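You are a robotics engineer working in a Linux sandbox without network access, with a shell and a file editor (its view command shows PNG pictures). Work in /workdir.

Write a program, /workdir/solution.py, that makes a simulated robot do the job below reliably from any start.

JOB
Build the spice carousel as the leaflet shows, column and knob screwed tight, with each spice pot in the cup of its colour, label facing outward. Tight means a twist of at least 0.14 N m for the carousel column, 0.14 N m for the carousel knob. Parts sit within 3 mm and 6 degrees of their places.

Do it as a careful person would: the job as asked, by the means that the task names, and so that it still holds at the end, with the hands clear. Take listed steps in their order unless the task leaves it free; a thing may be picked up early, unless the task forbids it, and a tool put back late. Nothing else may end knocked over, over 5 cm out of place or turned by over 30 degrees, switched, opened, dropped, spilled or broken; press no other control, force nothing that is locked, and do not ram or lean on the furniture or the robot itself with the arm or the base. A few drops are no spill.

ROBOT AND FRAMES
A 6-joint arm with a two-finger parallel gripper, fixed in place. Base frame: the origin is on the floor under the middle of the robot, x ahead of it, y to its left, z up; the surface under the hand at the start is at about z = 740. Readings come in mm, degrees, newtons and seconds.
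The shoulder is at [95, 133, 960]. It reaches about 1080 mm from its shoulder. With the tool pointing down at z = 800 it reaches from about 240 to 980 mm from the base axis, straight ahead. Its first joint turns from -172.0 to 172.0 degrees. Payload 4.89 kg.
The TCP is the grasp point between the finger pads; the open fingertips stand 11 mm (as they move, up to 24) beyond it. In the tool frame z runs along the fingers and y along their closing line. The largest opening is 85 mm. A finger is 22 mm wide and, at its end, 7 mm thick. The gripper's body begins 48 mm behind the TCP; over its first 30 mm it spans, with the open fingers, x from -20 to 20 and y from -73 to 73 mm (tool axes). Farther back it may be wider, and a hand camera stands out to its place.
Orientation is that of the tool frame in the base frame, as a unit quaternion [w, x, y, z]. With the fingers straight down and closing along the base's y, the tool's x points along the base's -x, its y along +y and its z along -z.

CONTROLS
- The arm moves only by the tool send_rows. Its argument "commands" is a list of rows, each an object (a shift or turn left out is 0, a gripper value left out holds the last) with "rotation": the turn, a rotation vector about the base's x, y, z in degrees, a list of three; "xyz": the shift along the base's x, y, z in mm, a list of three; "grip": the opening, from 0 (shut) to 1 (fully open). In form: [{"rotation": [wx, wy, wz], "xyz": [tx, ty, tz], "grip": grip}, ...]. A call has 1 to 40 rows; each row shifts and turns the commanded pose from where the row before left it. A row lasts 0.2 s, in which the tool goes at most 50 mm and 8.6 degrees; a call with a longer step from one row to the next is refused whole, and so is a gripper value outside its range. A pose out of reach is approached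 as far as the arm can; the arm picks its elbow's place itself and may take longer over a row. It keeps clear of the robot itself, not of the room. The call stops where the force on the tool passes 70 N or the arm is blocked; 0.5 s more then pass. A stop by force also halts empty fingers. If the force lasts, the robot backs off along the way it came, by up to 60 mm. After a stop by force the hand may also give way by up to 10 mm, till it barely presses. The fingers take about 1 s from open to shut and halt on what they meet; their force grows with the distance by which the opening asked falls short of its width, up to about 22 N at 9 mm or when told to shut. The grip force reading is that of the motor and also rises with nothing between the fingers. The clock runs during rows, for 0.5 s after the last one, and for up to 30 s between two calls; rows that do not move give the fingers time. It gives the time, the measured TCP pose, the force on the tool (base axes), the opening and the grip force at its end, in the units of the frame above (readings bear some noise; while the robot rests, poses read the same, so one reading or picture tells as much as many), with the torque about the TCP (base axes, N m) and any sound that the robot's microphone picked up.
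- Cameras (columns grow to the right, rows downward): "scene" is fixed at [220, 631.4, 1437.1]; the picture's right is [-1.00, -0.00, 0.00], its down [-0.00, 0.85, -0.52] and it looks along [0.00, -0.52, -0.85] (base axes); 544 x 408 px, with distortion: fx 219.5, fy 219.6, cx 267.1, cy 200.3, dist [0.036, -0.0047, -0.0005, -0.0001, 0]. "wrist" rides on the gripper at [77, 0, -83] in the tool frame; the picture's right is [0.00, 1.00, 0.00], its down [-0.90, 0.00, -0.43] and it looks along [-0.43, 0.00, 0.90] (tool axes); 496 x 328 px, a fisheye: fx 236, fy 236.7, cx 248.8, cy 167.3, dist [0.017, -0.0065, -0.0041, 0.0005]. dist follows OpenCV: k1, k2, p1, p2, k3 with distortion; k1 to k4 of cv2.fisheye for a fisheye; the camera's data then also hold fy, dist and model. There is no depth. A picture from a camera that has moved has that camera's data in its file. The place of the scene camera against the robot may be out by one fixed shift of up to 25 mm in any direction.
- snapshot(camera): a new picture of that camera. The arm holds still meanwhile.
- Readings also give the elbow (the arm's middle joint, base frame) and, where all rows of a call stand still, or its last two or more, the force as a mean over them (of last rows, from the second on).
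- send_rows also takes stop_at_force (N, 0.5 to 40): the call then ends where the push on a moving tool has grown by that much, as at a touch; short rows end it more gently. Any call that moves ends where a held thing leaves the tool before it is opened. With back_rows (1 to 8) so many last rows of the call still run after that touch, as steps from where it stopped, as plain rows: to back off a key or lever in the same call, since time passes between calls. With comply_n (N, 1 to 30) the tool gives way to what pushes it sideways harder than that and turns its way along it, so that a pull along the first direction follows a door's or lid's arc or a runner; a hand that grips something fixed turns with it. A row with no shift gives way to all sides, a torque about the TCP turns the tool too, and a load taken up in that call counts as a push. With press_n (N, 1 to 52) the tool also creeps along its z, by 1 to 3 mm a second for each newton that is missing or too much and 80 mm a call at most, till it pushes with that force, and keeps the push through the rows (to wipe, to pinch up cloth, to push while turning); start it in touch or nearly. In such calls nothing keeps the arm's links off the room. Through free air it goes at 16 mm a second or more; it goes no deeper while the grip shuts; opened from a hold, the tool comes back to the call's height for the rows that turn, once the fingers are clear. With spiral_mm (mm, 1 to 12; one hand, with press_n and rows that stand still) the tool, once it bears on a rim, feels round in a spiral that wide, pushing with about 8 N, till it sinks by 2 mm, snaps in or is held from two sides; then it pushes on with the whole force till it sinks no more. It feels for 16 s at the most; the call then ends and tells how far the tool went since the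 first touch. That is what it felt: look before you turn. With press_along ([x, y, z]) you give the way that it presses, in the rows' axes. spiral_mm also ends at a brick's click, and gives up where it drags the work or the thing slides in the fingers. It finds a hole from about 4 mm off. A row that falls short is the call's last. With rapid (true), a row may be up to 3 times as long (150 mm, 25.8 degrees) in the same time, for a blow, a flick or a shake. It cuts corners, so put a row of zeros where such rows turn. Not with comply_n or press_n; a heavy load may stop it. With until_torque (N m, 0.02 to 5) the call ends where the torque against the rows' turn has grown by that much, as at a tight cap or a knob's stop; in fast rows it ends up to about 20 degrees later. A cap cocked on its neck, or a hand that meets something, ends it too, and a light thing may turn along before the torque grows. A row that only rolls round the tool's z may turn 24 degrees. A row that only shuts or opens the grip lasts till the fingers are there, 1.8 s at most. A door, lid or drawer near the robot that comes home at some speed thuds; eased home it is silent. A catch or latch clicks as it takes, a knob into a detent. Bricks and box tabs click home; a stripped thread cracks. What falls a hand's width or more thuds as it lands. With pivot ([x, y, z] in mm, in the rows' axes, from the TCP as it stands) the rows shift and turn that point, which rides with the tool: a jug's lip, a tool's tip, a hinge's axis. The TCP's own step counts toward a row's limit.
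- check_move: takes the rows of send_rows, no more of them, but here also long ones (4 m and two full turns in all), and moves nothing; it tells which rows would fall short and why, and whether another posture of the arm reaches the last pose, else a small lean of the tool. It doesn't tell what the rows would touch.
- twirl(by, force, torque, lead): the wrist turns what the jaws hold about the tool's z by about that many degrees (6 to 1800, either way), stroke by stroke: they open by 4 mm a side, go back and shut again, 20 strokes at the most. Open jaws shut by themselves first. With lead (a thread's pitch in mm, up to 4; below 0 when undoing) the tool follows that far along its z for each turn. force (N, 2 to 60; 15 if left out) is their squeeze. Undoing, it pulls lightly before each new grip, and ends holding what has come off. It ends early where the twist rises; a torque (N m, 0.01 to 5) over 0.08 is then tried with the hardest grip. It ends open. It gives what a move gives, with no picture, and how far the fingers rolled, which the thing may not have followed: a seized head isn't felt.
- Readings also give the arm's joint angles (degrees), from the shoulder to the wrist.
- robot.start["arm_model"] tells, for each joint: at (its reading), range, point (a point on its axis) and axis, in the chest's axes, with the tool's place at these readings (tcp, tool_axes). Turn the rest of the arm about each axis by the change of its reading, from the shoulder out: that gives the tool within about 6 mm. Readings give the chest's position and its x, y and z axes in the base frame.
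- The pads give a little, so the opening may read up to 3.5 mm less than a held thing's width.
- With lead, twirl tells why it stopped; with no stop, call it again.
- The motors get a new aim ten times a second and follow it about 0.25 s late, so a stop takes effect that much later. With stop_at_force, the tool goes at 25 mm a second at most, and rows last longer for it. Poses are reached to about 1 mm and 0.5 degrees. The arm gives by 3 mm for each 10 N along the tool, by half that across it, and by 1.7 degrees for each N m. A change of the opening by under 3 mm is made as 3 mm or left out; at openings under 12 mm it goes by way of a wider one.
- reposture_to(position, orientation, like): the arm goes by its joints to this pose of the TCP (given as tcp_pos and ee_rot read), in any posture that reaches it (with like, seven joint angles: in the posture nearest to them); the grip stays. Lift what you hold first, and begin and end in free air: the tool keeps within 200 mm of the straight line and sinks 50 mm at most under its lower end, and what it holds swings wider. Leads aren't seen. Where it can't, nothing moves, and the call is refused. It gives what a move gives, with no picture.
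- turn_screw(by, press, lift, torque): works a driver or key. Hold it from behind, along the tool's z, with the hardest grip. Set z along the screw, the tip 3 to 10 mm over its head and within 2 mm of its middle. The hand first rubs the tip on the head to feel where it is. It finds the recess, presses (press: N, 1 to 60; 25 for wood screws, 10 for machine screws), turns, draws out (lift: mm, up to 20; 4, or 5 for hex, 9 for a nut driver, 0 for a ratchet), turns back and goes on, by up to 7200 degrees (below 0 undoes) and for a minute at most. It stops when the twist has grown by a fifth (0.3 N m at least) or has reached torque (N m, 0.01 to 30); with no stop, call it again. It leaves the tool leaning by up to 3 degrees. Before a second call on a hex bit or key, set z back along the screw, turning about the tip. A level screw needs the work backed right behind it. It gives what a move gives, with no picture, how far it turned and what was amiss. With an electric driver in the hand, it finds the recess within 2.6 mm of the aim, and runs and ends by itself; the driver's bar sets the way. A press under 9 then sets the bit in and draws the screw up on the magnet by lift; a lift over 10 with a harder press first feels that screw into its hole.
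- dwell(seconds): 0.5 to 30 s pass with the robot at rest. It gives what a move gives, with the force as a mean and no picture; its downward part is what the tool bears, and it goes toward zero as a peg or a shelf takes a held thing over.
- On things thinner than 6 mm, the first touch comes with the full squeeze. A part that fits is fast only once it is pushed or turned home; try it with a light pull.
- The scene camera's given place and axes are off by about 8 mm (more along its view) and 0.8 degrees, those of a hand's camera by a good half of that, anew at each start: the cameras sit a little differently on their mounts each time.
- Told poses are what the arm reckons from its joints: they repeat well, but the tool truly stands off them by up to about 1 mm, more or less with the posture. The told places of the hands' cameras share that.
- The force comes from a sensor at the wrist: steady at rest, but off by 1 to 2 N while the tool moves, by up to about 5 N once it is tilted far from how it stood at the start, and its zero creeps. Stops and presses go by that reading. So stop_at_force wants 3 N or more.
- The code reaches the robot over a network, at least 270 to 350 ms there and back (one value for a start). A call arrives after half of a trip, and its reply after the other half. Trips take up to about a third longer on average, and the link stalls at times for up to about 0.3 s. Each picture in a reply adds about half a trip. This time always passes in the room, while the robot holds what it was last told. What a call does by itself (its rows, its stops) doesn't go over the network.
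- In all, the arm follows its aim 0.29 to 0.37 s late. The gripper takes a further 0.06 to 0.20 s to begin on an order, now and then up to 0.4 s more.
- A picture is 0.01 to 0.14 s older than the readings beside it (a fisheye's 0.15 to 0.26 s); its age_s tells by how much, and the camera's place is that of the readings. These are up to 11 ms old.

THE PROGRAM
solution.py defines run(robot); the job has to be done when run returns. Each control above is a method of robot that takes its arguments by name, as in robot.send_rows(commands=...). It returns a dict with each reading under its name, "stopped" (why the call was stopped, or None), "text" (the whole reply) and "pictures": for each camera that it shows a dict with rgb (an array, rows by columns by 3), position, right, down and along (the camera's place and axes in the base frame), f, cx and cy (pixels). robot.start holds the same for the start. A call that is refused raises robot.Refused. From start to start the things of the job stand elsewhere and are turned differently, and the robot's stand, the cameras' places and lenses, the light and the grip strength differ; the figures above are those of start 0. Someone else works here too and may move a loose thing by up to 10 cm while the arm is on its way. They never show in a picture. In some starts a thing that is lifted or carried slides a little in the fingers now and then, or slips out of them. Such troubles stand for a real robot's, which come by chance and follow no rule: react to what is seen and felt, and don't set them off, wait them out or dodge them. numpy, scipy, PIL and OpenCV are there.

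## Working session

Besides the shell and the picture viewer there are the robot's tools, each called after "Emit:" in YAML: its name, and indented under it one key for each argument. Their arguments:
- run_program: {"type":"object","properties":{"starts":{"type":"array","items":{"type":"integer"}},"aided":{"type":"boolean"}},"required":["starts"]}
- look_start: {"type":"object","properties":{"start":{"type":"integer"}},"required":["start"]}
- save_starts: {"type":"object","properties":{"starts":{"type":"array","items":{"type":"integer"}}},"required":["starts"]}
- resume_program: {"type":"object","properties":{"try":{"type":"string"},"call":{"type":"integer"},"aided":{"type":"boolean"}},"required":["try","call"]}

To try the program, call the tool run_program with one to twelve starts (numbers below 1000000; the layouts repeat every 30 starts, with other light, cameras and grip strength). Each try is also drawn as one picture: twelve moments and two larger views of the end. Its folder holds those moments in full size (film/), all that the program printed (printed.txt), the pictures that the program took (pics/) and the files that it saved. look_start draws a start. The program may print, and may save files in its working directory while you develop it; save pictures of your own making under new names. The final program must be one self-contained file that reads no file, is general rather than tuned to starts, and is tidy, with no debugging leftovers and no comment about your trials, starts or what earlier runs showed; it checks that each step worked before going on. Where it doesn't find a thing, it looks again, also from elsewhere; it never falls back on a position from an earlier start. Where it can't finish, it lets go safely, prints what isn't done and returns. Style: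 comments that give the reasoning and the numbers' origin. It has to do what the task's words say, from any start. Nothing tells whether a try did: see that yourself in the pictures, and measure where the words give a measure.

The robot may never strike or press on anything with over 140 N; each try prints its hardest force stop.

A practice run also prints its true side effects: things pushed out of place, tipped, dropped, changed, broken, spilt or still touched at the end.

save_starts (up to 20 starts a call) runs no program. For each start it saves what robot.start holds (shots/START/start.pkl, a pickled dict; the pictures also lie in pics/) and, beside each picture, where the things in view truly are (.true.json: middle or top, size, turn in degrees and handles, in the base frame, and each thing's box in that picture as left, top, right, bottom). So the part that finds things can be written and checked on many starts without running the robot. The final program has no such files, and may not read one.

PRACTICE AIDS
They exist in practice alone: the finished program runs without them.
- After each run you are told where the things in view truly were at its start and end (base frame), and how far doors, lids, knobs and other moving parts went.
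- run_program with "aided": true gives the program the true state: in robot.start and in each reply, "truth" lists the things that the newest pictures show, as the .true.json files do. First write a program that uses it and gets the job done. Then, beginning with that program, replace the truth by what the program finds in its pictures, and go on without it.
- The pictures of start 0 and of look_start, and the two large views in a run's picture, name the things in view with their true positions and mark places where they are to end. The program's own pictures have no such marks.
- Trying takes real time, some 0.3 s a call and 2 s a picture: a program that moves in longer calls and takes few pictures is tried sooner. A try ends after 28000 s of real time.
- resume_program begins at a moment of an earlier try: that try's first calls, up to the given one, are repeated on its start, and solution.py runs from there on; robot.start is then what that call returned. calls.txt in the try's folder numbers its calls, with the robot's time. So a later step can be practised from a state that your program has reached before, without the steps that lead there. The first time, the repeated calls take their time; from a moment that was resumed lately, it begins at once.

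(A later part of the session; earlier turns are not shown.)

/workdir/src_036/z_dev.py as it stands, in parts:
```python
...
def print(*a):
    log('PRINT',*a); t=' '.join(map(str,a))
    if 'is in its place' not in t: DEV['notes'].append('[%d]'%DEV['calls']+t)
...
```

Emit:
run_program:
  starts: [104,105,106,107,108,109,110,111,112,113,114,115]

```text
start 104: the program ran to its end; ended at 982 s after 261 calls; force stops 0; side effects: none; picture: runs/036_start104/film.png
truly, at the start (base frame, mm): carousel base middle [527.0, 336.0, 773.0], turned -45.0 degrees; thrust bearing middle [255.0, 586.0, 744.0], turned 37.0 degrees; black carousel wheel middle [315.0, 391.0, 755.0], turned -60.0 degrees; chilli pot middle [448.0, 518.0, 777.0], turned -5.0 degrees; curry pot middle [865.0, 212.0, 777.0], turned 176.0 degrees; pepper pot middle [193.0, 541.0, 777.0], turned 96.0 degrees; salt pot middle [826.0, 14.0, 777.0], turned 154.0 degrees; thrust bearing middle [789.0, 240.0, 744.0], turned -160.0 degrees; white carousel wheel middle [564.0, 126.0, 755.0], turned -25.0 degrees; five spice pot middle [633.0, -65.0, 777.0], turned -146.0 degrees; garlic pot middle [138.0, 449.0, 777.0], turned 46.0 degrees; cumin pot middle [218.0, 660.0, 777.0], turned -69.0 degrees; ginger pot middle [681.0, -9.0, 777.0], turned -18.0 degrees; carousel column middle [706.0, 262.0, 801.0], turned -55.0 degrees; carousel knob middle [356.0, 606.0, 758.0], turned -147.0 degrees
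truly, at the end (base frame, mm): black carousel wheel middle [527.0, 336.0, 778.0], turned -86.0 degrees; chilli pot middle [461.0, 331.0, 804.0], turned -83.0 degrees; salt pot middle [521.0, 402.0, 804.0], turned -174.0 degrees; white carousel wheel middle [527.0, 336.0, 889.0], turned -88.0 degrees; five spice pot middle [460.0, 334.0, 915.0], turned -88.0 degrees; garlic pot middle [529.0, 270.0, 915.0], turned 3.0 degrees; cumin pot middle [592.0, 340.0, 915.0], turned 92.0 degrees; ginger pot middle [524.0, 403.0, 915.0], turned -177.0 degrees; carousel knob middle [527.0, 336.0, 923.0], turned 139.0 degrees; leaflet middle [705.0, 575.0, 873.0], turned -39.0 degrees
The carousel is built.

start 105: the program ran to its end; ended at 946 s after 261 calls; force stops 0; side effects: none; picture: runs/036_start105/film.png
truly, at the start (base frame, mm): carousel base middle [385.0, 477.0, 773.0], turned -45.0 degrees; thrust bearing middle [341.0, 669.0, 744.0], turned 16.0 degrees; black carousel wheel middle [156.0, 544.0, 755.0], turned -60.0 degrees; chilli pot middle [-6.0, 682.0, 777.0], turned 76.0 degrees; curry pot middle [629.0, 114.0, 777.0], turned 137.0 degrees; pepper pot middle [79.0, 752.0, 777.0], turned 36.0 degrees; salt pot middle [720.0, 140.0, 777.0], turned 36.0 degrees; thrust bearing middle [676.0, 202.0, 744.0], turned -85.0 degrees; white carousel wheel middle [431.0, 258.0, 755.0], turned -32.0 degrees; five spice pot middle [556.0, 75.0, 777.0], turned -44.0 degrees; garlic pot middle [266.0, 699.0, 777.0], turned -171.0 degrees; cumin pot middle [261.0, 858.0, 777.0], turned -93.0 degrees; ginger pot middle [654.0, 289.0, 777.0], turned -89.0 degrees; carousel column middle [563.0, 420.0, 801.0], turned -66.0 degrees;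 carousel knob middle [194.0, 751.0, 758.0], turned -100.0 degrees
truly, at the end (base frame, mm): black carousel wheel middle [385.0, 478.0, 778.0], turned -93.0 degrees; chilli pot middle [319.0, 481.0, 804.0], turned -95.0 degrees; salt pot middle [388.0, 544.0, 804.0], turned 176.0 degrees; white carousel wheel middle [385.0, 477.0, 889.0], turned -97.0 degrees; five spice pot middle [319.0, 486.0, 915.0], turned -97.0 degrees; garlic pot middle [376.0, 412.0, 915.0], turned -6.0 degrees; cumin pot middle [451.0, 470.0, 915.0], turned 82.0 degrees; ginger pot middle [393.0, 543.0, 915.0], turned 174.0 degrees; carousel knob middle [385.0, 477.0, 923.0], turned -151.0 degrees; leaflet middle [556.0, 708.0, 873.0], turned -51.0 degrees
The carousel is built.

start 106: the program ran to its end; ended at 935 s after 259 calls; force stops 0; side effects: none; picture: runs/036_start106/film.png
truly, at the start (base frame, mm): carousel base middle [456.0, 336.0, 773.0], turned -45.0 degrees; thrust bearing middle [311.0, 559.0, 744.0], turned -61.0 degrees; black carousel wheel middle [248.0, 383.0, 755.0], turned -60.0 degrees; chilli pot middle [76.0, 491.0, 777.0], turned 130.0 degrees; curry pot middle [668.0, 11.0, 777.0], turned 74.0 degrees; pepper pot middle [422.0, 524.0, 777.0], turned -178.0 degrees; salt pot middle [785.0, -46.0, 777.0], turned 8.0 degrees; thrust bearing middle [584.0, 273.0, 744.0], turned -46.0 degrees; white carousel wheel middle [498.0, 112.0, 755.0], turned -24.0 degrees; five spice pot middle [604.0, -108.0, 777.0], turned -112.0 degrees; garlic pot middle [182.0, 576.0, 777.0], turned 35.0 degrees; cumin pot middle [231.0, 677.0, 777.0], turned -136.0 degrees; ginger pot middle [774.0, 116.0, 777.0], turned -70.0 degrees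; carousel column middle [642.0, 237.0, 801.0], turned -19.0 degrees; carousel knob middle [403.0, 612.0, 758.0], turned -100.0 degrees; leaflet middle [700.0, 423.0, 873.0], turned -49.0 degrees
truly, at the end (base frame, mm): black carousel wheel middle [456.0, 336.0, 778.0], turned -95.0 degrees; chilli pot middle [390.0, 341.0, 804.0], turned -94.0 degrees; salt pot middle [461.0, 402.0, 804.0], turned 175.0 degrees; white carousel wheel middle [456.0, 335.0, 889.0], turned -97.0 degrees; five spice pot middle [391.0, 343.0, 915.0], turned -96.0 degrees; garlic pot middle [447.0, 269.0, 915.0], turned -7.0 degrees; cumin pot middle [521.0, 326.0, 915.0], turned 81.0 degrees; ginger pot middle [464.0, 401.0, 915.0], turned 172.0 degrees; carousel knob middle [456.0, 336.0, 923.0], turned -104.0 degrees; leaflet middle [700.0, 423.0, 873.0], turned -49.0 degrees
The carousel is built.

start 107: the program ran to its end; ended at 923 s after 266 calls; force stops 0; side effects: none; picture: runs/036_start107/film.png
truly, at the start (base frame, mm): carousel base middle [562.0, 442.0, 773.0], turned -45.0 degrees; thrust bearing middle [217.0, 773.0, 744.0], turned 21.0 degrees; black carousel wheel middle [352.0, 479.0, 755.0], turned -65.0 degrees; chilli pot middle [193.0, 624.0, 777.0], turned -153.0 degrees; curry pot middle [869.0, 62.0, 777.0], turned -52.0 degrees; pepper pot middle [422.0, 684.0, 777.0], turned 119.0 degrees; salt pot middle [763.0, 137.0, 777.0], turned 52.0 degrees; thrust bearing middle [907.0, 228.0, 744.0], turned -100.0 degrees; white carousel wheel middle [607.0, 219.0, 755.0], turned -27.0 degrees; five spice pot middle [825.0, -30.0, 777.0], turned -177.0 degrees; garlic pot middle [495.0, 730.0, 777.0], turned 160.0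 degrees; cumin pot middle [322.0, 748.0, 777.0], turned -126.0 degrees; ginger pot middle [742.0, 329.0, 777.0], turned 69.0 degrees; carousel column middle [721.0, 447.0, 801.0], turned -55.0 degrees; carousel knob middle [454.0, 285.0, 758.0], turned 130.0 degrees
truly, at the end (base frame, mm): black carousel wheel middle [562.0, 442.0, 778.0], turned -81.0 degrees; salt pot middle [552.0, 508.0, 804.0], turned -171.0 degrees; white carousel wheel middle [562.0, 442.0, 889.0], turned -81.0 degrees; five spice pot middle [496.0, 432.0, 915.0], turned -80.0 degrees; garlic pot middle [573.0, 376.0, 915.0], turned 9.0 degrees; cumin pot middle [627.0, 453.0, 915.0], turned 99.0 degrees; ginger pot middle [551.0, 508.0, 915.0], turned -170.0 degrees; carousel knob middle [562.0, 442.0, 923.0], turned 140.0 degrees; leaflet middle [792.0, 623.0, 873.0], turned -35.0 degrees
The label of the pink pot looks 4 degrees off.
The carousel is built.

start 108: the program ran to its end; ended at 963 s after 264 calls; force stops 0; side effects: none; picture: runs/036_start108/film.png
truly, at the start (base frame, mm): carousel base middle [456.0, 477.0, 773.0], turned -45.0 degrees; thrust bearing middle [113.0, 866.0, 744.0], turned 78.0 degrees; black carousel wheel middle [208.0, 544.0, 755.0], turned -143.0 degrees; chilli pot middle [404.0, 611.0, 777.0], turned 40.0 degrees; curry pot middle [623.0, 38.0, 777.0], turned -51.0 degrees; pepper pot middle [367.0, 715.0, 777.0], turned 45.0 degrees; salt pot middle [806.0, 328.0, 777.0], turned -137.0 degrees; thrust bearing middle [724.0, 347.0, 744.0], turned 155.0 degrees; white carousel wheel middle [509.0, 248.0, 755.0], turned -24.0 degrees; five spice pot middle [693.0, 81.0, 777.0], turned 146.0 degrees; garlic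 pot middle [104.0, 670.0, 777.0], turned -117.0 degrees; cumin pot middle [236.0, 830.0, 777.0], turned 24.0 degrees; ginger pot middle [645.0, 399.0, 777.0], turned 53.0 degrees; carousel column middle [621.0, 462.0, 801.0], turned -32.0 degrees; carousel knob middle [157.0, 744.0, 758.0], turned 52.0 degrees
truly, at the end (base frame, mm): black carousel wheel middle [456.0, 477.0, 778.0], turned 168.0 degrees; curry pot middle [392.0, 491.0, 804.0], turned -100.0 degrees; white carousel wheel middle [456.0, 478.0, 889.0], turned 167.0 degrees; five spice pot middle [472.0, 543.0, 915.0], turned 167.0 degrees; garlic pot middle [393.0, 492.0, 915.0], turned -103.0 degrees; cumin pot middle [441.0, 413.0, 915.0], turned -14.0 degrees; ginger pot middle [521.0, 462.0, 915.0], turned 77.0 degrees; carousel knob middle [456.0, 477.0, 923.0], turned 40.0 degrees; leaflet middle [683.0, 647.0, 873.0], turned -57.0 degrees
The label of the blue pot looks 3 degrees off.
The carousel is built.

start 109: the program ran to its end; ended at 1113 s after 309 calls; force stops 0; side effects: none; picture: runs/036_start109/film.png
truly, at the start (base frame, mm): carousel base middle [491.0, 371.0, 773.0], turned -45.0 degrees; thrust bearing middle [485.0, 562.0, 744.0], turned 111.0 degrees; black carousel wheel middle [281.0, 409.0, 755.0], turned -65.0 degrees; chilli pot middle [373.0, 571.0, 777.0], turned 59.0 degrees; curry pot middle [879.0, 54.0, 777.0], turned -161.0 degrees; pepper pot middle [229.0, 596.0, 777.0], turned 39.0 degrees; salt pot middle [631.0, 306.0, 777.0], turned -111.0 degrees; thrust bearing middle [749.0, 219.0, 744.0], turned -159.0 degrees; white carousel wheel middle [529.0, 161.0, 755.0], turned -25.0 degrees; five spice pot middle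 [810.0, 146.0, 777.0], turned 179.0 degrees; garlic pot middle [149.0, 516.0, 777.0], turned -68.0 degrees; cumin pot middle [116.0, 688.0, 777.0], turned 85.0 degrees; ginger pot middle [607.0, 1.0, 777.0], turned 40.0 degrees; carousel column middle [637.0, 386.0, 801.0], turned -46.0 degrees; carousel knob middle [453.0, 505.0, 758.0], turned 6.0 degrees
truly, at the end (base frame, mm): black carousel wheel middle [492.0, 371.0, 778.0], turned -91.0 degrees; white carousel wheel middle [491.0, 371.0, 889.0], turned -95.0 degrees; five spice pot middle [426.0, 377.0, 915.0], turned -94.0 degrees; garlic pot middle [487.0, 305.0, 915.0], turned -5.0 degrees; cumin pot middle [558.0, 365.0, 915.0], turned 85.0 degrees; ginger pot middle [497.0, 437.0, 915.0], turned 176.0 degrees; carousel knob middle [491.0, 371.0, 923.0], turned 4.0 degrees; leaflet middle [730.0, 515.0, 873.0], turned -46.0 degrees
The label of the red pot looks 3 degrees off.
The label of the blue pot looks 9 degrees off.
At the second bearing: the jaws read 0 mm, which is not the second bearing.
The carousel is built.

start 110: the program ran to its end; ended at 1002 s after 286 calls; force stops 0; side effects: none; picture: runs/036_start110/film.png
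truly, at the start (base frame, mm): carousel base middle [562.0, 442.0, 773.0], turned -45.0 degrees; thrust bearing middle [334.0, 764.0, 744.0], turned 153.0 degrees; black carousel wheel middle [352.0, 479.0, 755.0], turned -65.0 degrees; chilli pot middle [94.0, 725.0, 777.0], turned 66.0 degrees; curry pot middle [878.0, 67.0, 777.0], turned 85.0 degrees; pepper pot middle [183.0, 560.0, 777.0], turned 139.0 degrees; salt pot middle [939.0, 309.0, 777.0], turned 76.0 degrees; thrust bearing middle [778.0, 413.0, 744.0], turned -55.0 degrees; white carousel wheel middle [600.0, 226.0, 755.0], turned -25.0 degrees; five spice pot middle [818.0, 336.0, 777.0], turned 62.0 degrees; garlic pot middle [197.0, 672.0, 777.0], turned 123.0 degrees; cumin pot middle [386.0, 845.0, 777.0], turned 24.0 degrees; ginger pot middle [756.0, 89.0, 777.0], turned 177.0 degrees; carousel column middle [712.0, 489.0, 801.0], turned -28.0 degrees; carousel knob middle [472.0, 622.0, 758.0], turned 84.0 degrees
truly, at the end (base frame, mm): black carousel wheel middle [562.0, 441.0, 778.0], turned -89.0 degrees; chilli pot middle [497.0, 440.0, 804.0], turned -87.0 degrees; salt pot middle [561.0, 507.0, 804.0], turned -175.0 degrees; white carousel wheel middle [562.0, 442.0, 889.0], turned -87.0 degrees; five spice pot middle [495.0, 439.0, 915.0], turned -89.0 degrees; garlic pot middle [565.0, 376.0, 915.0], turned 3.0 degrees; cumin pot middle [628.0, 446.0, 915.0], turned 93.0 degrees; ginger pot middle [558.0, 509.0, 915.0], turned -176.0 degrees; carousel knob middle [562.0, 442.0, 923.0], turned 94.0 degrees; leaflet middle [825.0, 583.0, 873.0], turned -40.0 degrees
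The label of the green pot looks 3 degrees off.
At the orange pot: the jaws read 0 mm, which is not the orange pot.
The carousel is built.

start 111: the program ran to its end; ended at 1104 s after 332 calls; force stops 0; side effects: none; picture: runs/036_start111/film.png
truly, at the start (base frame, mm): carousel base middle [456.0, 477.0, 773.0], turned -45.0 degrees; thrust bearing middle [439.0, 672.0, 744.0], turned 115.0 degrees; black carousel wheel middle [215.0, 548.0, 755.0], turned 124.0 degrees; chilli pot middle [116.0, 680.0, 777.0], turned 22.0 degrees; curry pot middle [682.0, -24.0, 777.0], turned 82.0 degrees; pepper pot middle [283.0, 744.0, 777.0], turned 50.0 degrees; salt pot middle [753.0, 76.0, 777.0], turned 142.0 degrees; thrust bearing middle [743.0, 217.0, 744.0], turned -117.0 degrees; white carousel wheel middle [543.0, 184.0, 755.0], turned 24.0 degrees; five spice pot middle [688.0, 319.0, 777.0], turned -34.0 degrees; garlic pot middle [182.0, 748.0, 777.0], turned -113.0 degrees; cumin pot middle [243.0, 878.0, 777.0], turned 62.0 degrees; ginger pot middle [655.0, 408.0, 777.0], turned -74.0 degrees; carousel column middle [601.0, 525.0, 801.0], turned -41.0 degrees; carousel knob middle [576.0, 388.0, 758.0], turned -101.0 degrees
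truly, at the end (base frame, mm): black carousel wheel middle [456.0, 478.0, 778.0], turned 85.0 degrees; curry pot middle [462.0, 544.0, 804.0], turned 176.0 degrees; white carousel wheel middle [456.0, 477.0, 889.0], turned 88.0 degrees; five spice pot middle [522.0, 474.0, 915.0], turned 89.0 degrees; garlic pot middle [459.0, 544.0, 915.0], turned 178.0 degrees; cumin pot middle [391.0, 479.0, 915.0], turned -92.0 degrees; ginger pot middle [453.0, 411.0, 915.0], turned -3.0 degrees; carousel knob middle [456.0, 477.0, 923.0], turned -105.0 degrees; leaflet middle [676.0, 658.0, 873.0], turned -49.0 degrees
At the teal pot: the arm stopped on its way (stopped in row 20: the held thing left the tool; the commanded pose is now the measured one).
The carousel is built.

start 112: the program ran to its end; ended at 904 s after 254 calls; force stops 0; side effects: none; picture: runs/036_start112/film.png
truly, at the start (base frame, mm): carousel base middle [456.0, 407.0, 773.0], turned -45.0 degrees; thrust bearing middle [334.0, 678.0, 744.0], turned 38.0 degrees; black carousel wheel middle [223.0, 456.0, 755.0], turned -63.0 degrees; chilli pot middle [287.0, 791.0, 777.0], turned 127.0 degrees; curry pot middle [695.0, 161.0, 777.0], turned 64.0 degrees; pepper pot middle [404.0, 575.0, 777.0], turned -68.0 degrees; salt pot middle [751.0, 243.0, 777.0], turned -170.0 degrees; thrust bearing middle [682.0, 290.0, 744.0], turned 63.0 degrees; white carousel wheel middle [494.0, 197.0, 755.0], turned -25.0 degrees; five spice pot middle [675.0, 55.0, 777.0], turned -136.0 degrees; garlic pot middle [96.0, 701.0, 777.0], turned -120.0 degrees; cumin pot middle [375.0, 743.0, 777.0], turned 111.0 degrees; ginger pot middle [828.0, 173.0, 777.0], turned 123.0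 degrees; carousel column middle [603.0, 368.0, 801.0], turned -49.0 degrees; carousel knob middle [188.0, 657.0, 758.0], turned -3.0 degrees; leaflet middle [627.0, 587.0, 873.0], turned -50.0 degrees
truly, at the end (base frame, mm): black carousel wheel middle [456.0, 407.0, 778.0], turned -95.0 degrees; chilli pot middle [390.0, 413.0, 804.0], turned -94.0 degrees; curry pot middle [450.0, 341.0, 804.0], turned -5.0 degrees; pepper pot middle [522.0, 401.0, 804.0], turned 85.0 degrees; white carousel wheel middle [456.0, 407.0, 889.0], turned -96.0 degrees; five spice pot middle [391.0, 413.0, 915.0], turned -96.0 degrees; garlic pot middle [450.0, 342.0, 915.0], turned -6.0 degrees; cumin pot middle [522.0, 401.0, 915.0], turned 83.0 degrees; ginger pot middle [462.0, 474.0, 915.0], turned 175.0 degrees; carousel knob middle [456.0, 407.0, 923.0], turned -53.0 degrees; leaflet middle [627.0, 587.0, 873.0], turned -50.0 degrees
The carousel is built.

start 113: the program ran to its end; ended at 1278 s after 383 calls; force stops 0; side effects: none; picture: runs/036_start113/film.png
truly, at the start (base frame, mm): carousel base middle [491.0, 442.0, 773.0], turned -45.0 degrees; thrust bearing middle [155.0, 717.0, 744.0], turned 42.0 degrees; black carousel wheel middle [281.0, 479.0, 755.0], turned -65.0 degrees; chilli pot middle [301.0, 827.0, 777.0], turned 8.0 degrees; curry pot middle [776.0, 298.0, 777.0], turned 15.0 degrees; pepper pot middle [413.0, 638.0, 777.0], turned -132.0 degrees; salt pot middle [672.0, -9.0, 777.0], turned 2.0 degrees; thrust bearing middle [636.0, 57.0, 744.0], turned -121.0 degrees; white carousel wheel middle [529.0, 232.0, 755.0], turned -25.0 degrees; five spice pot middle [866.0, 342.0, 777.0], turned -121.0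 degrees; garlic pot middle [152.0, 596.0, 777.0], turned 155.0 degrees; cumin pot middle [337.0, 680.0, 777.0], turned -113.0 degrees; ginger pot middle [707.0, 112.0, 777.0], turned 155.0 degrees; carousel column middle [689.0, 400.0, 801.0], turned -67.0 degrees; carousel knob middle [468.0, 579.0, 758.0], turned -56.0 degrees
truly, at the end (base frame, mm): black carousel wheel middle [492.0, 442.0, 778.0], turned -82.0 degrees; chilli pot middle [426.0, 433.0, 804.0], turned -81.0 degrees; salt pot middle [483.0, 508.0, 804.0], turned -174.0 degrees; white carousel wheel middle [491.0, 442.0, 889.0], turned -79.0 degrees; five spice pot middle [427.0, 429.0, 915.0], turned -79.0 degrees; garlic pot middle [504.0, 377.0, 915.0], turned 11.0 degrees; cumin pot middle [557.0, 455.0, 915.0], turned 102.0 degrees; ginger pot middle [479.0, 508.0, 915.0], turned -170.0 degrees; carousel knob middle [491.0, 442.0, 923.0], turned -45.0 degrees; leaflet middle [655.0, 651.0, 873.0], turned -38.0 degrees
The label of the red pot looks 3 degrees off.
The label of the blue pot looks 5 degrees off.
At the purple pot: the purple pot has slid down the fingers.
At the pink pot: the arm stopped on its way (stopped in row 6: the held thing left the tool; the commanded pose is now the measured one).
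At the pink pot: the arm stopped on its way (stopped in row 13: the held thing left the tool; the commanded pose is now the measured one).
The carousel is built.

start 114: the program ran to its end; ended at 1297 s after 384 calls; force stops 0; side effects: none; picture: runs/036_start114/film.png
truly, at the start (base frame, mm): carousel base middle [421.0, 442.0, 773.0], turned -45.0 degrees; thrust bearing middle [132.0, 646.0, 744.0], turned 83.0 degrees; black carousel wheel middle [211.0, 479.0, 755.0], turned -65.0 degrees; chilli pot middle [297.0, 708.0, 777.0], turned 121.0 degrees; curry pot middle [692.0, 135.0, 777.0], turned 140.0 degrees; pepper pot middle [79.0, 734.0, 777.0], turned -42.0 degrees; salt pot middle [669.0, 267.0, 777.0], turned 147.0 degrees; thrust bearing middle [808.0, 262.0, 744.0], turned -91.0 degrees; white carousel wheel middle [476.0, 210.0, 755.0], turned -24.0 degrees; five spice pot middle [733.0, 217.0, 777.0], turned -159.0 degrees; garlic pot middle [7.0, 669.0, 777.0], turned 175.0 degrees; cumin pot middle [204.0, 724.0, 777.0], turned 78.0 degrees; ginger pot middle [675.0, 61.0, 777.0], turned -128.0 degrees; carousel column middle [592.0, 362.0, 801.0], turned -69.0 degrees; carousel knob middle [362.0, 558.0, 758.0], turned -71.0 degrees; leaflet middle [599.0, 582.0, 873.0], turned -36.0 degrees
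truly, at the end (base frame, mm): black carousel wheel middle [421.0, 442.0, 778.0], turned -80.0 degrees; chilli pot middle [357.0, 430.0, 804.0], turned -80.0 degrees; salt pot middle [408.0, 507.0, 804.0], turned -169.0 degrees; white carousel wheel middle [421.0, 442.0, 889.0], turned -83.0 degrees; five spice pot middle [356.0, 434.0, 915.0], turned -82.0 degrees; garlic pot middle [430.0, 376.0, 915.0], turned 7.0 degrees; cumin pot middle [487.0, 451.0, 915.0], turned 96.0 degrees; ginger pot middle [412.0, 509.0, 915.0], turned -173.0 degrees; carousel knob middle [421.0, 442.0, 923.0], turned 127.0 degrees; leaflet middle [599.0, 582.0, 873.0], turned -36.0 degrees
At the first bearing: the jaws read 0 mm, which is not the first bearing.
The label of the red pot looks 4 degrees off.
At the teal pot: the arm stopped on its way (stopped in row 12: the held thing left the tool; the commanded pose is now the measured one).
At the teal pot: the arm stopped on its way (stopped in row 5: the held thing left the tool; the commanded pose is now the measured one).
The label of the purple pot looks 5 degrees off.
The carousel is built.

start 115: the program ran to its end; ended at 933 s after 257 calls; force stops 0; side effects: none; picture: runs/036_start115/film.png
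truly, at the start (base frame, mm): carousel base middle [527.0, 407.0, 773.0], turned -45.0 degrees; thrust bearing middle [440.0, 298.0, 744.0], turned -65.0 degrees; black carousel wheel middle [307.0, 450.0, 755.0], turned -67.0 degrees; chilli pot middle [252.0, 837.0, 777.0], turned 121.0 degrees; curry pot middle [863.0, 187.0, 777.0], turned 55.0 degrees; pepper pot middle [393.0, 753.0, 777.0], turned 56.0 degrees; salt pot middle [697.0, -16.0, 777.0], turned -24.0 degrees; thrust bearing middle [658.0, 446.0, 744.0], turned -138.0 degrees; white carousel wheel middle [591.0, 137.0, 755.0], turned 150.0 degrees; five spice pot middle [812.0, 329.0, 777.0], turned 141.0 degrees; garlic pot middle [126.0, 628.0, 777.0], turned -150.0 degrees; cumin pot middle [267.0, 653.0, 777.0], turned -3.0 degrees; ginger pot middle [916.0, 106.0, 777.0], turned -174.0 degrees; carousel column middle [698.0, 350.0, 801.0], turned -64.0 degrees; carousel knob middle [434.0, 614.0, 758.0], turned 100.0 degrees
truly, at the end (base frame, mm): black carousel wheel middle [527.0, 407.0, 778.0], turned -89.0 degrees; salt pot middle [526.0, 473.0, 804.0], turned -179.0 degrees; white carousel wheel middle [527.0, 406.0, 889.0], turned -90.0 degrees; five spice pot middle [461.0, 406.0, 915.0], turned -89.0 degrees; garlic pot middle [526.0, 340.0, 915.0], turned 1.0 degrees; cumin pot middle [593.0, 406.0, 915.0], turned 90.0 degrees; ginger pot middle [527.0, 472.0, 915.0], turned 177.0 degrees; carousel knob middle [527.0, 406.0, 923.0], turned 102.0 degrees; leaflet middle [670.0, 628.0, 873.0], turned -43.0 degrees
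The carousel is built.
```

```bash
cd /workdir; ls runs/036_start113 runs/036_start113/film; cmp solution.py runs/036_start113/solution.py && echo same; python3 -c "
from PIL import Image
print(Image.open('runs/036_start113/film.png').size)"
```

```text
runs/036_start113:
calls.txt
film
film.png
pics
printed.txt
solution.py

runs/036_start113/film:
00_0s.png
01_30s.png
02_74s.png
03_104s.png
04_135s.png
05_174s.png
06_377s.png
07_464s.png
08_578s.png
09_801s.png
10_1118s.png
11_1278s.png
same
(1280, 1000)
```

View /workdir/runs/036_start113/film.png

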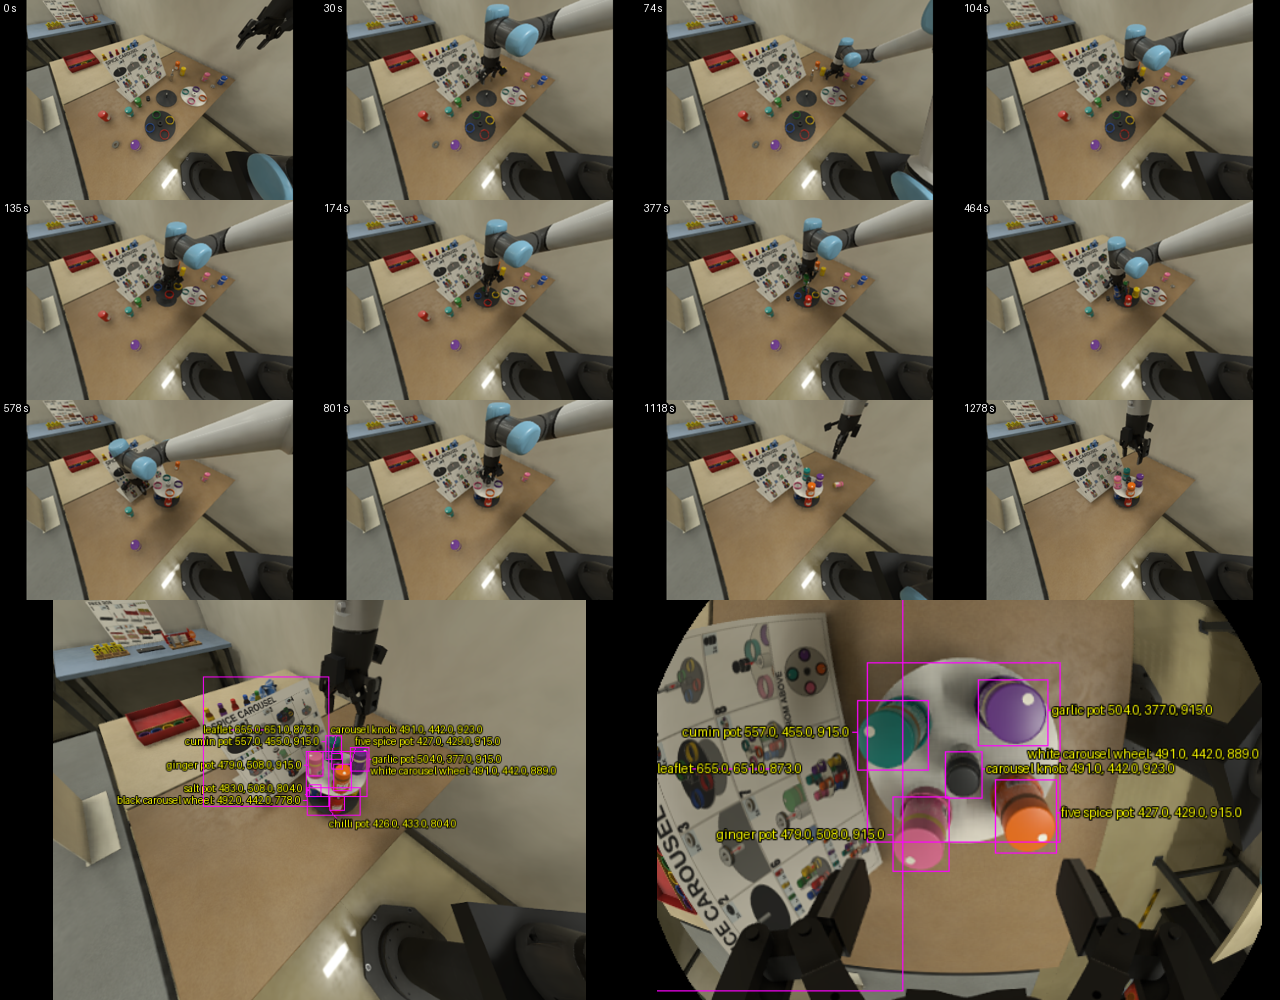

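```bash
cd /workdir && cmp solution.py runs/036_start113/solution.py && echo same && python -c "import ast;ast.parse(open('solution.py').read());print('parses')" && grep -n "open(\|import " solution.py | head -20; ls -d runs/036*; ls runs/036_start104 runs/036_start104/film; ls runs/036_start104/pics | tail -12; for d in runs/036_start*; do echo "== $d"; tail -n 4 $d/printed.txt; done
```

```text
same
parses
11:import copy
12:import heapq
13:import itertools
14:import math
15:from collections import Counter, namedtuple
17:import cv2
18:import numpy as np
19:from scipy.optimize import linear_sum_assignment
20:from scipy.spatial.transform import Rotation
runs/036_start104
runs/036_start105
runs/036_start106
runs/036_start107
runs/036_start108
runs/036_start109
runs/036_start110
runs/036_start111
runs/036_start112
runs/036_start113
runs/036_start114
runs/036_start115
runs/036_start104:
calls.txt
film
film.png
pics
printed.txt
solution.py

runs/036_start104/film:
00_0s.png
01_32s.png
02_58s.png
03_94s.png
04_128s.png
05_166s.png
06_313s.png
07_391s.png
08_490s.png
09_605s.png
10_839s.png
11_982s.png
286_wrist.json
286_wrist.png
291_wrist.json
291_wrist.png
294_wrist.json
294_wrist.png
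299_wrist.json
299_wrist.png
301_wrist.json
301_wrist.png
304_wrist.json
304_wrist.png
== runs/036_start104
The carousel is built.
== runs/036_start105
The carousel is built.
== runs/036_start106
The carousel is built.
== runs/036_start107
The label of the pink pot looks 4 degrees off.
The carousel is built.
== runs/036_start108
The label of the blue pot looks 3 degrees off.
The carousel is built.
== runs/036_start109
The label of the red pot looks 3 degrees off.
The label of the blue pot looks 9 degrees off.
At the second bearing: the jaws read 0 mm, which is not the second bearing.
The carousel is built.
== runs/036_start110
The label of the green pot looks 3 degrees off.
At the orange pot: the jaws read 0 mm, which is not the orange pot.
The carousel is built.
== runs/036_start111
At the teal pot: the arm stopped on its way (stopped in row 20: the held thing left the tool; the commanded pose is now the measured one).
The carousel is built.
== runs/036_start112
The carousel is built.
== runs/036_start113
At the purple pot: the purple pot has slid down the fingers.
At the pink pot: the arm stopped on its way (stopped in row 6: the held thing left the tool; the commanded pose is now the measured one).
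At the pink pot: the arm stopped on its way (stopped in row 13: the held thing left the tool; the commanded pose is now the measured one).
The carousel is built.
== runs/036_start114
At the teal pot: the arm stopped on its way (stopped in row 12: the held thing left the tool; the commanded pose is now the measured one).
At the teal pot: the arm stopped on its way (stopped in row 5: the held thing left the tool; the commanded pose is now the measured one).
The label of the purple pot looks 5 degrees off.
The carousel is built.
== runs/036_start115
The carousel is built.
```

```bash
cd /workdir && for d in runs/036_start*; do echo "== $d"; cat $d/printed.txt; done; python - <<'E'
import glob
from PIL import Image, ImageDraw
ims=[]
for d in sorted(glob.glob('runs/036_start*')):
    im=Image.open(d+'/film.png'); print(d, im.size, Image.open(sorted(glob.glob(d+'/film/11_*'))[0]).size)
E
```

```text
== runs/036_start104
The carousel is built.
== runs/036_start105
The carousel is built.
== runs/036_start106
The carousel is built.
== runs/036_start107
The label of the pink pot looks 4 degrees off.
The carousel is built.
== runs/036_start108
The label of the blue pot looks 3 degrees off.
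The carousel is built.
== runs/036_start109
The label of the red pot looks 3 degrees off.
The label of the blue pot looks 9 degrees off.
At the second bearing: the jaws read 0 mm, which is not the second bearing.
The carousel is built.
== runs/036_start110
The label of the green pot looks 3 degrees off.
At the orange pot: the jaws read 0 mm, which is not the orange pot.
The carousel is built.
== runs/036_start111
At the teal pot: the arm stopped on its way (stopped in row 20: the held thing left the tool; the commanded pose is now the measured one).
The carousel is built.
== runs/036_start112
The carousel is built.
== runs/036_start113
The label of the red pot looks 3 degrees off.
The label of the blue pot looks 5 degrees off.
At the purple pot: the purple pot has slid down the fingers.
At the pink pot: the arm stopped on its way (stopped in row 6: the held thing left the tool; the commanded pose is now the measured one).
At the pink pot: the arm stopped on its way (stopped in row 13: the held thing left the tool; the commanded pose is now the measured one).
The carousel is built.
== runs/036_start114
At the first bearing: the jaws read 0 mm, which is not the first bearing.
The label of the red pot looks 4 degrees off.
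At the teal pot: the arm stopped on its way (stopped in row 12: the held thing left the tool; the commanded pose is now the measured one).
At the teal pot: the arm stopped on its way (stopped in row 5: the held thing left the tool; the commanded pose is now the measured one).
The label of the purple pot looks 5 degrees off.
The carousel is built.
== runs/036_start115
The carousel is built.
runs/036_start104 (1280, 1000) (640, 400)
runs/036_start105 (1280, 1000) (640, 400)
runs/036_start106 (1280, 1000) (640, 400)
runs/036_start107 (1280, 1000) (640, 400)
runs/036_start108 (1280, 1000) (640, 400)
runs/036_start109 (1280, 1000) (640, 400)
runs/036_start110 (1280, 1000) (640, 400)
runs/036_start111 (1280, 1000) (640, 400)
runs/036_start112 (1280, 1000) (640, 400)
runs/036_start113 (1280, 1000) (640, 400)
runs/036_start114 (1280, 1000) (640, 400)
runs/036_start115 (1280, 1000) (640, 400)
```

```bash
cd /workdir && mkdir -p /tmp/chk && python - <<'E'
import glob
from PIL import Image, ImageDraw
ds=sorted(glob.glob('runs/036_start*'))
W,H=496,328
M=Image.new('RGB',(W*3,H*4))
for i,d in enumerate(ds):
    f=sorted(glob.glob(d+'/pics/*_wrist.png'))[-1]
    im=Image.open(f).convert('RGB').resize((W,H))
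    ImageDraw.Draw(im).text((4,4),d[-3:]+' '+f.split('/')[-1],fill=(255,0,0))
    M.paste(im,((i%3)*W,(i//3)*H))
M.save('/tmp/chk/last_wrist.png')
E
```

```text
(no output)
```

View /tmp/chk/last_wrist.png

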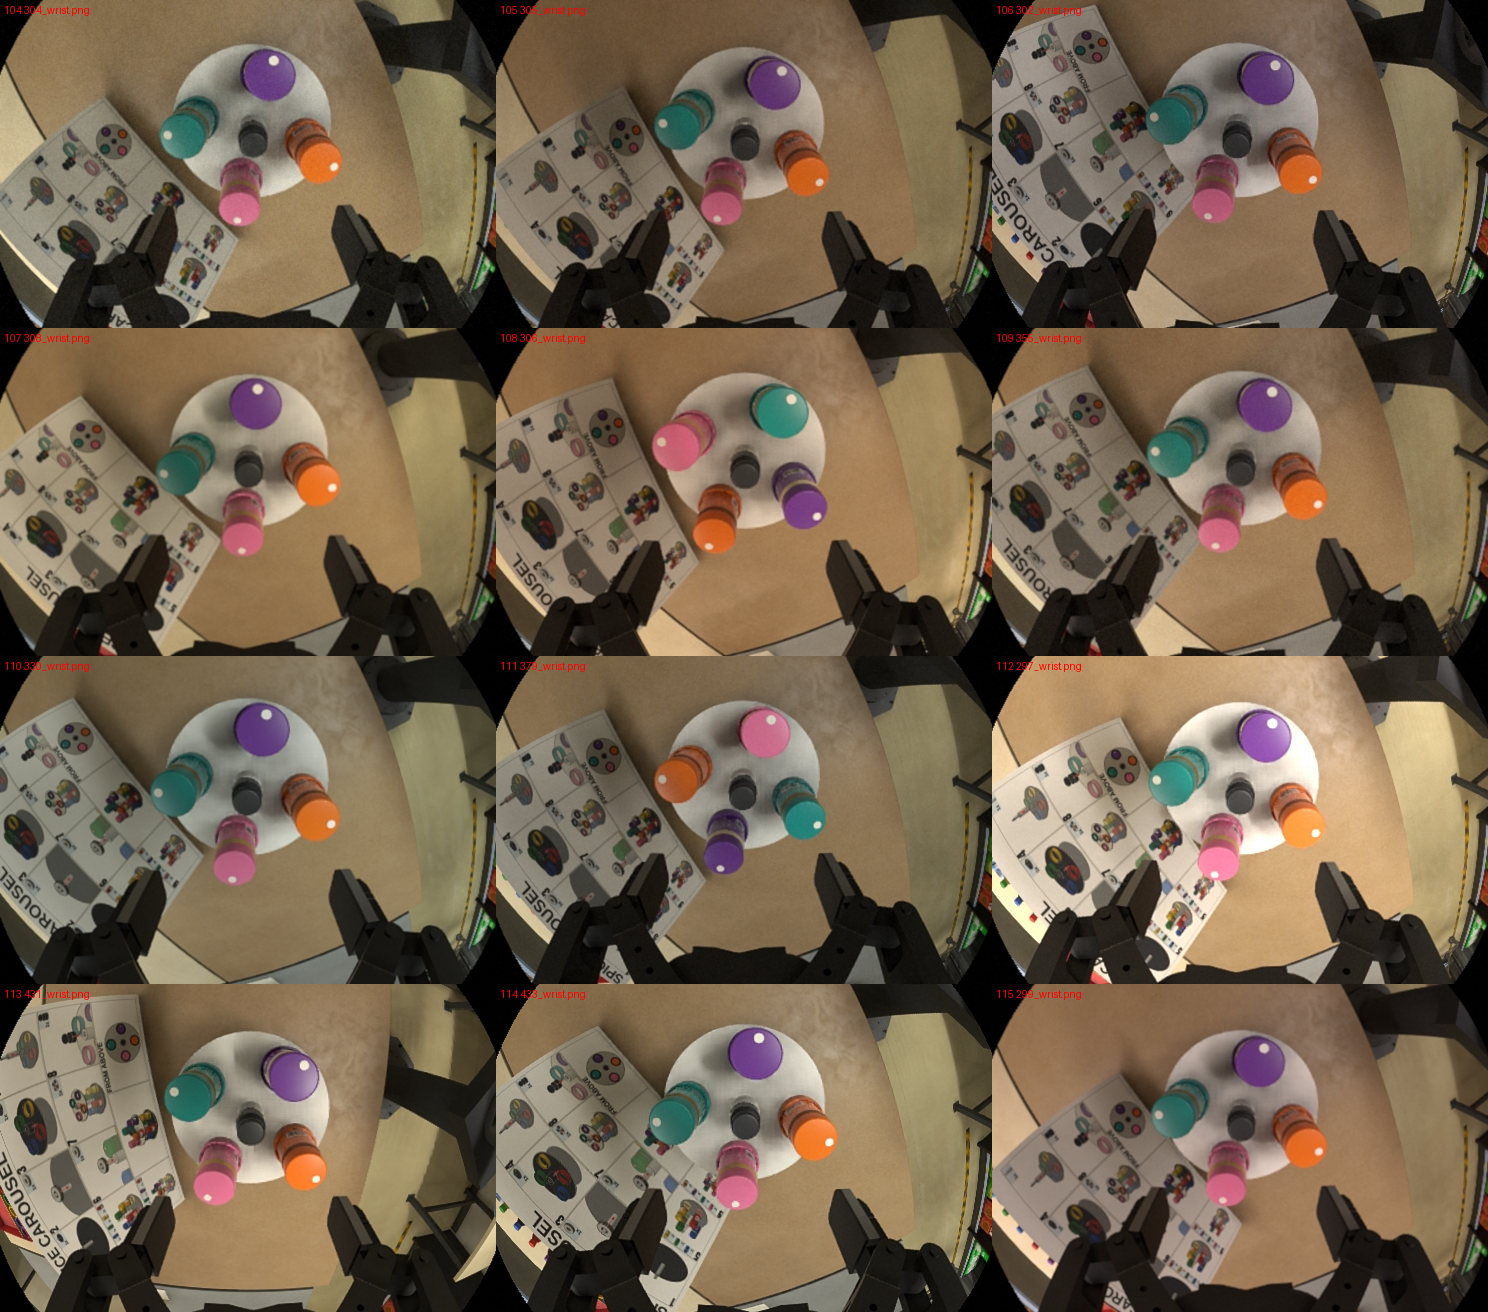

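```bash
cd /workdir && python - <<'E'
import glob
from PIL import Image, ImageDraw
ds=sorted(glob.glob('runs/036_start*'))
W,H=640,400
M=Image.new('RGB',(W*3,H*4))
for i,d in enumerate(ds):
    f=Image.open(d+'/film.png').convert('RGB')
    im=f.crop((0,600,640,1000))
    ImageDraw.Draw(im).text((4,20),d[-3:],fill=(255,0,0))
    M.paste(im,((i%3)*W,(i//3)*H))
M.save('/tmp/chk/end_side.png')
E
```

```text
(no output)
```

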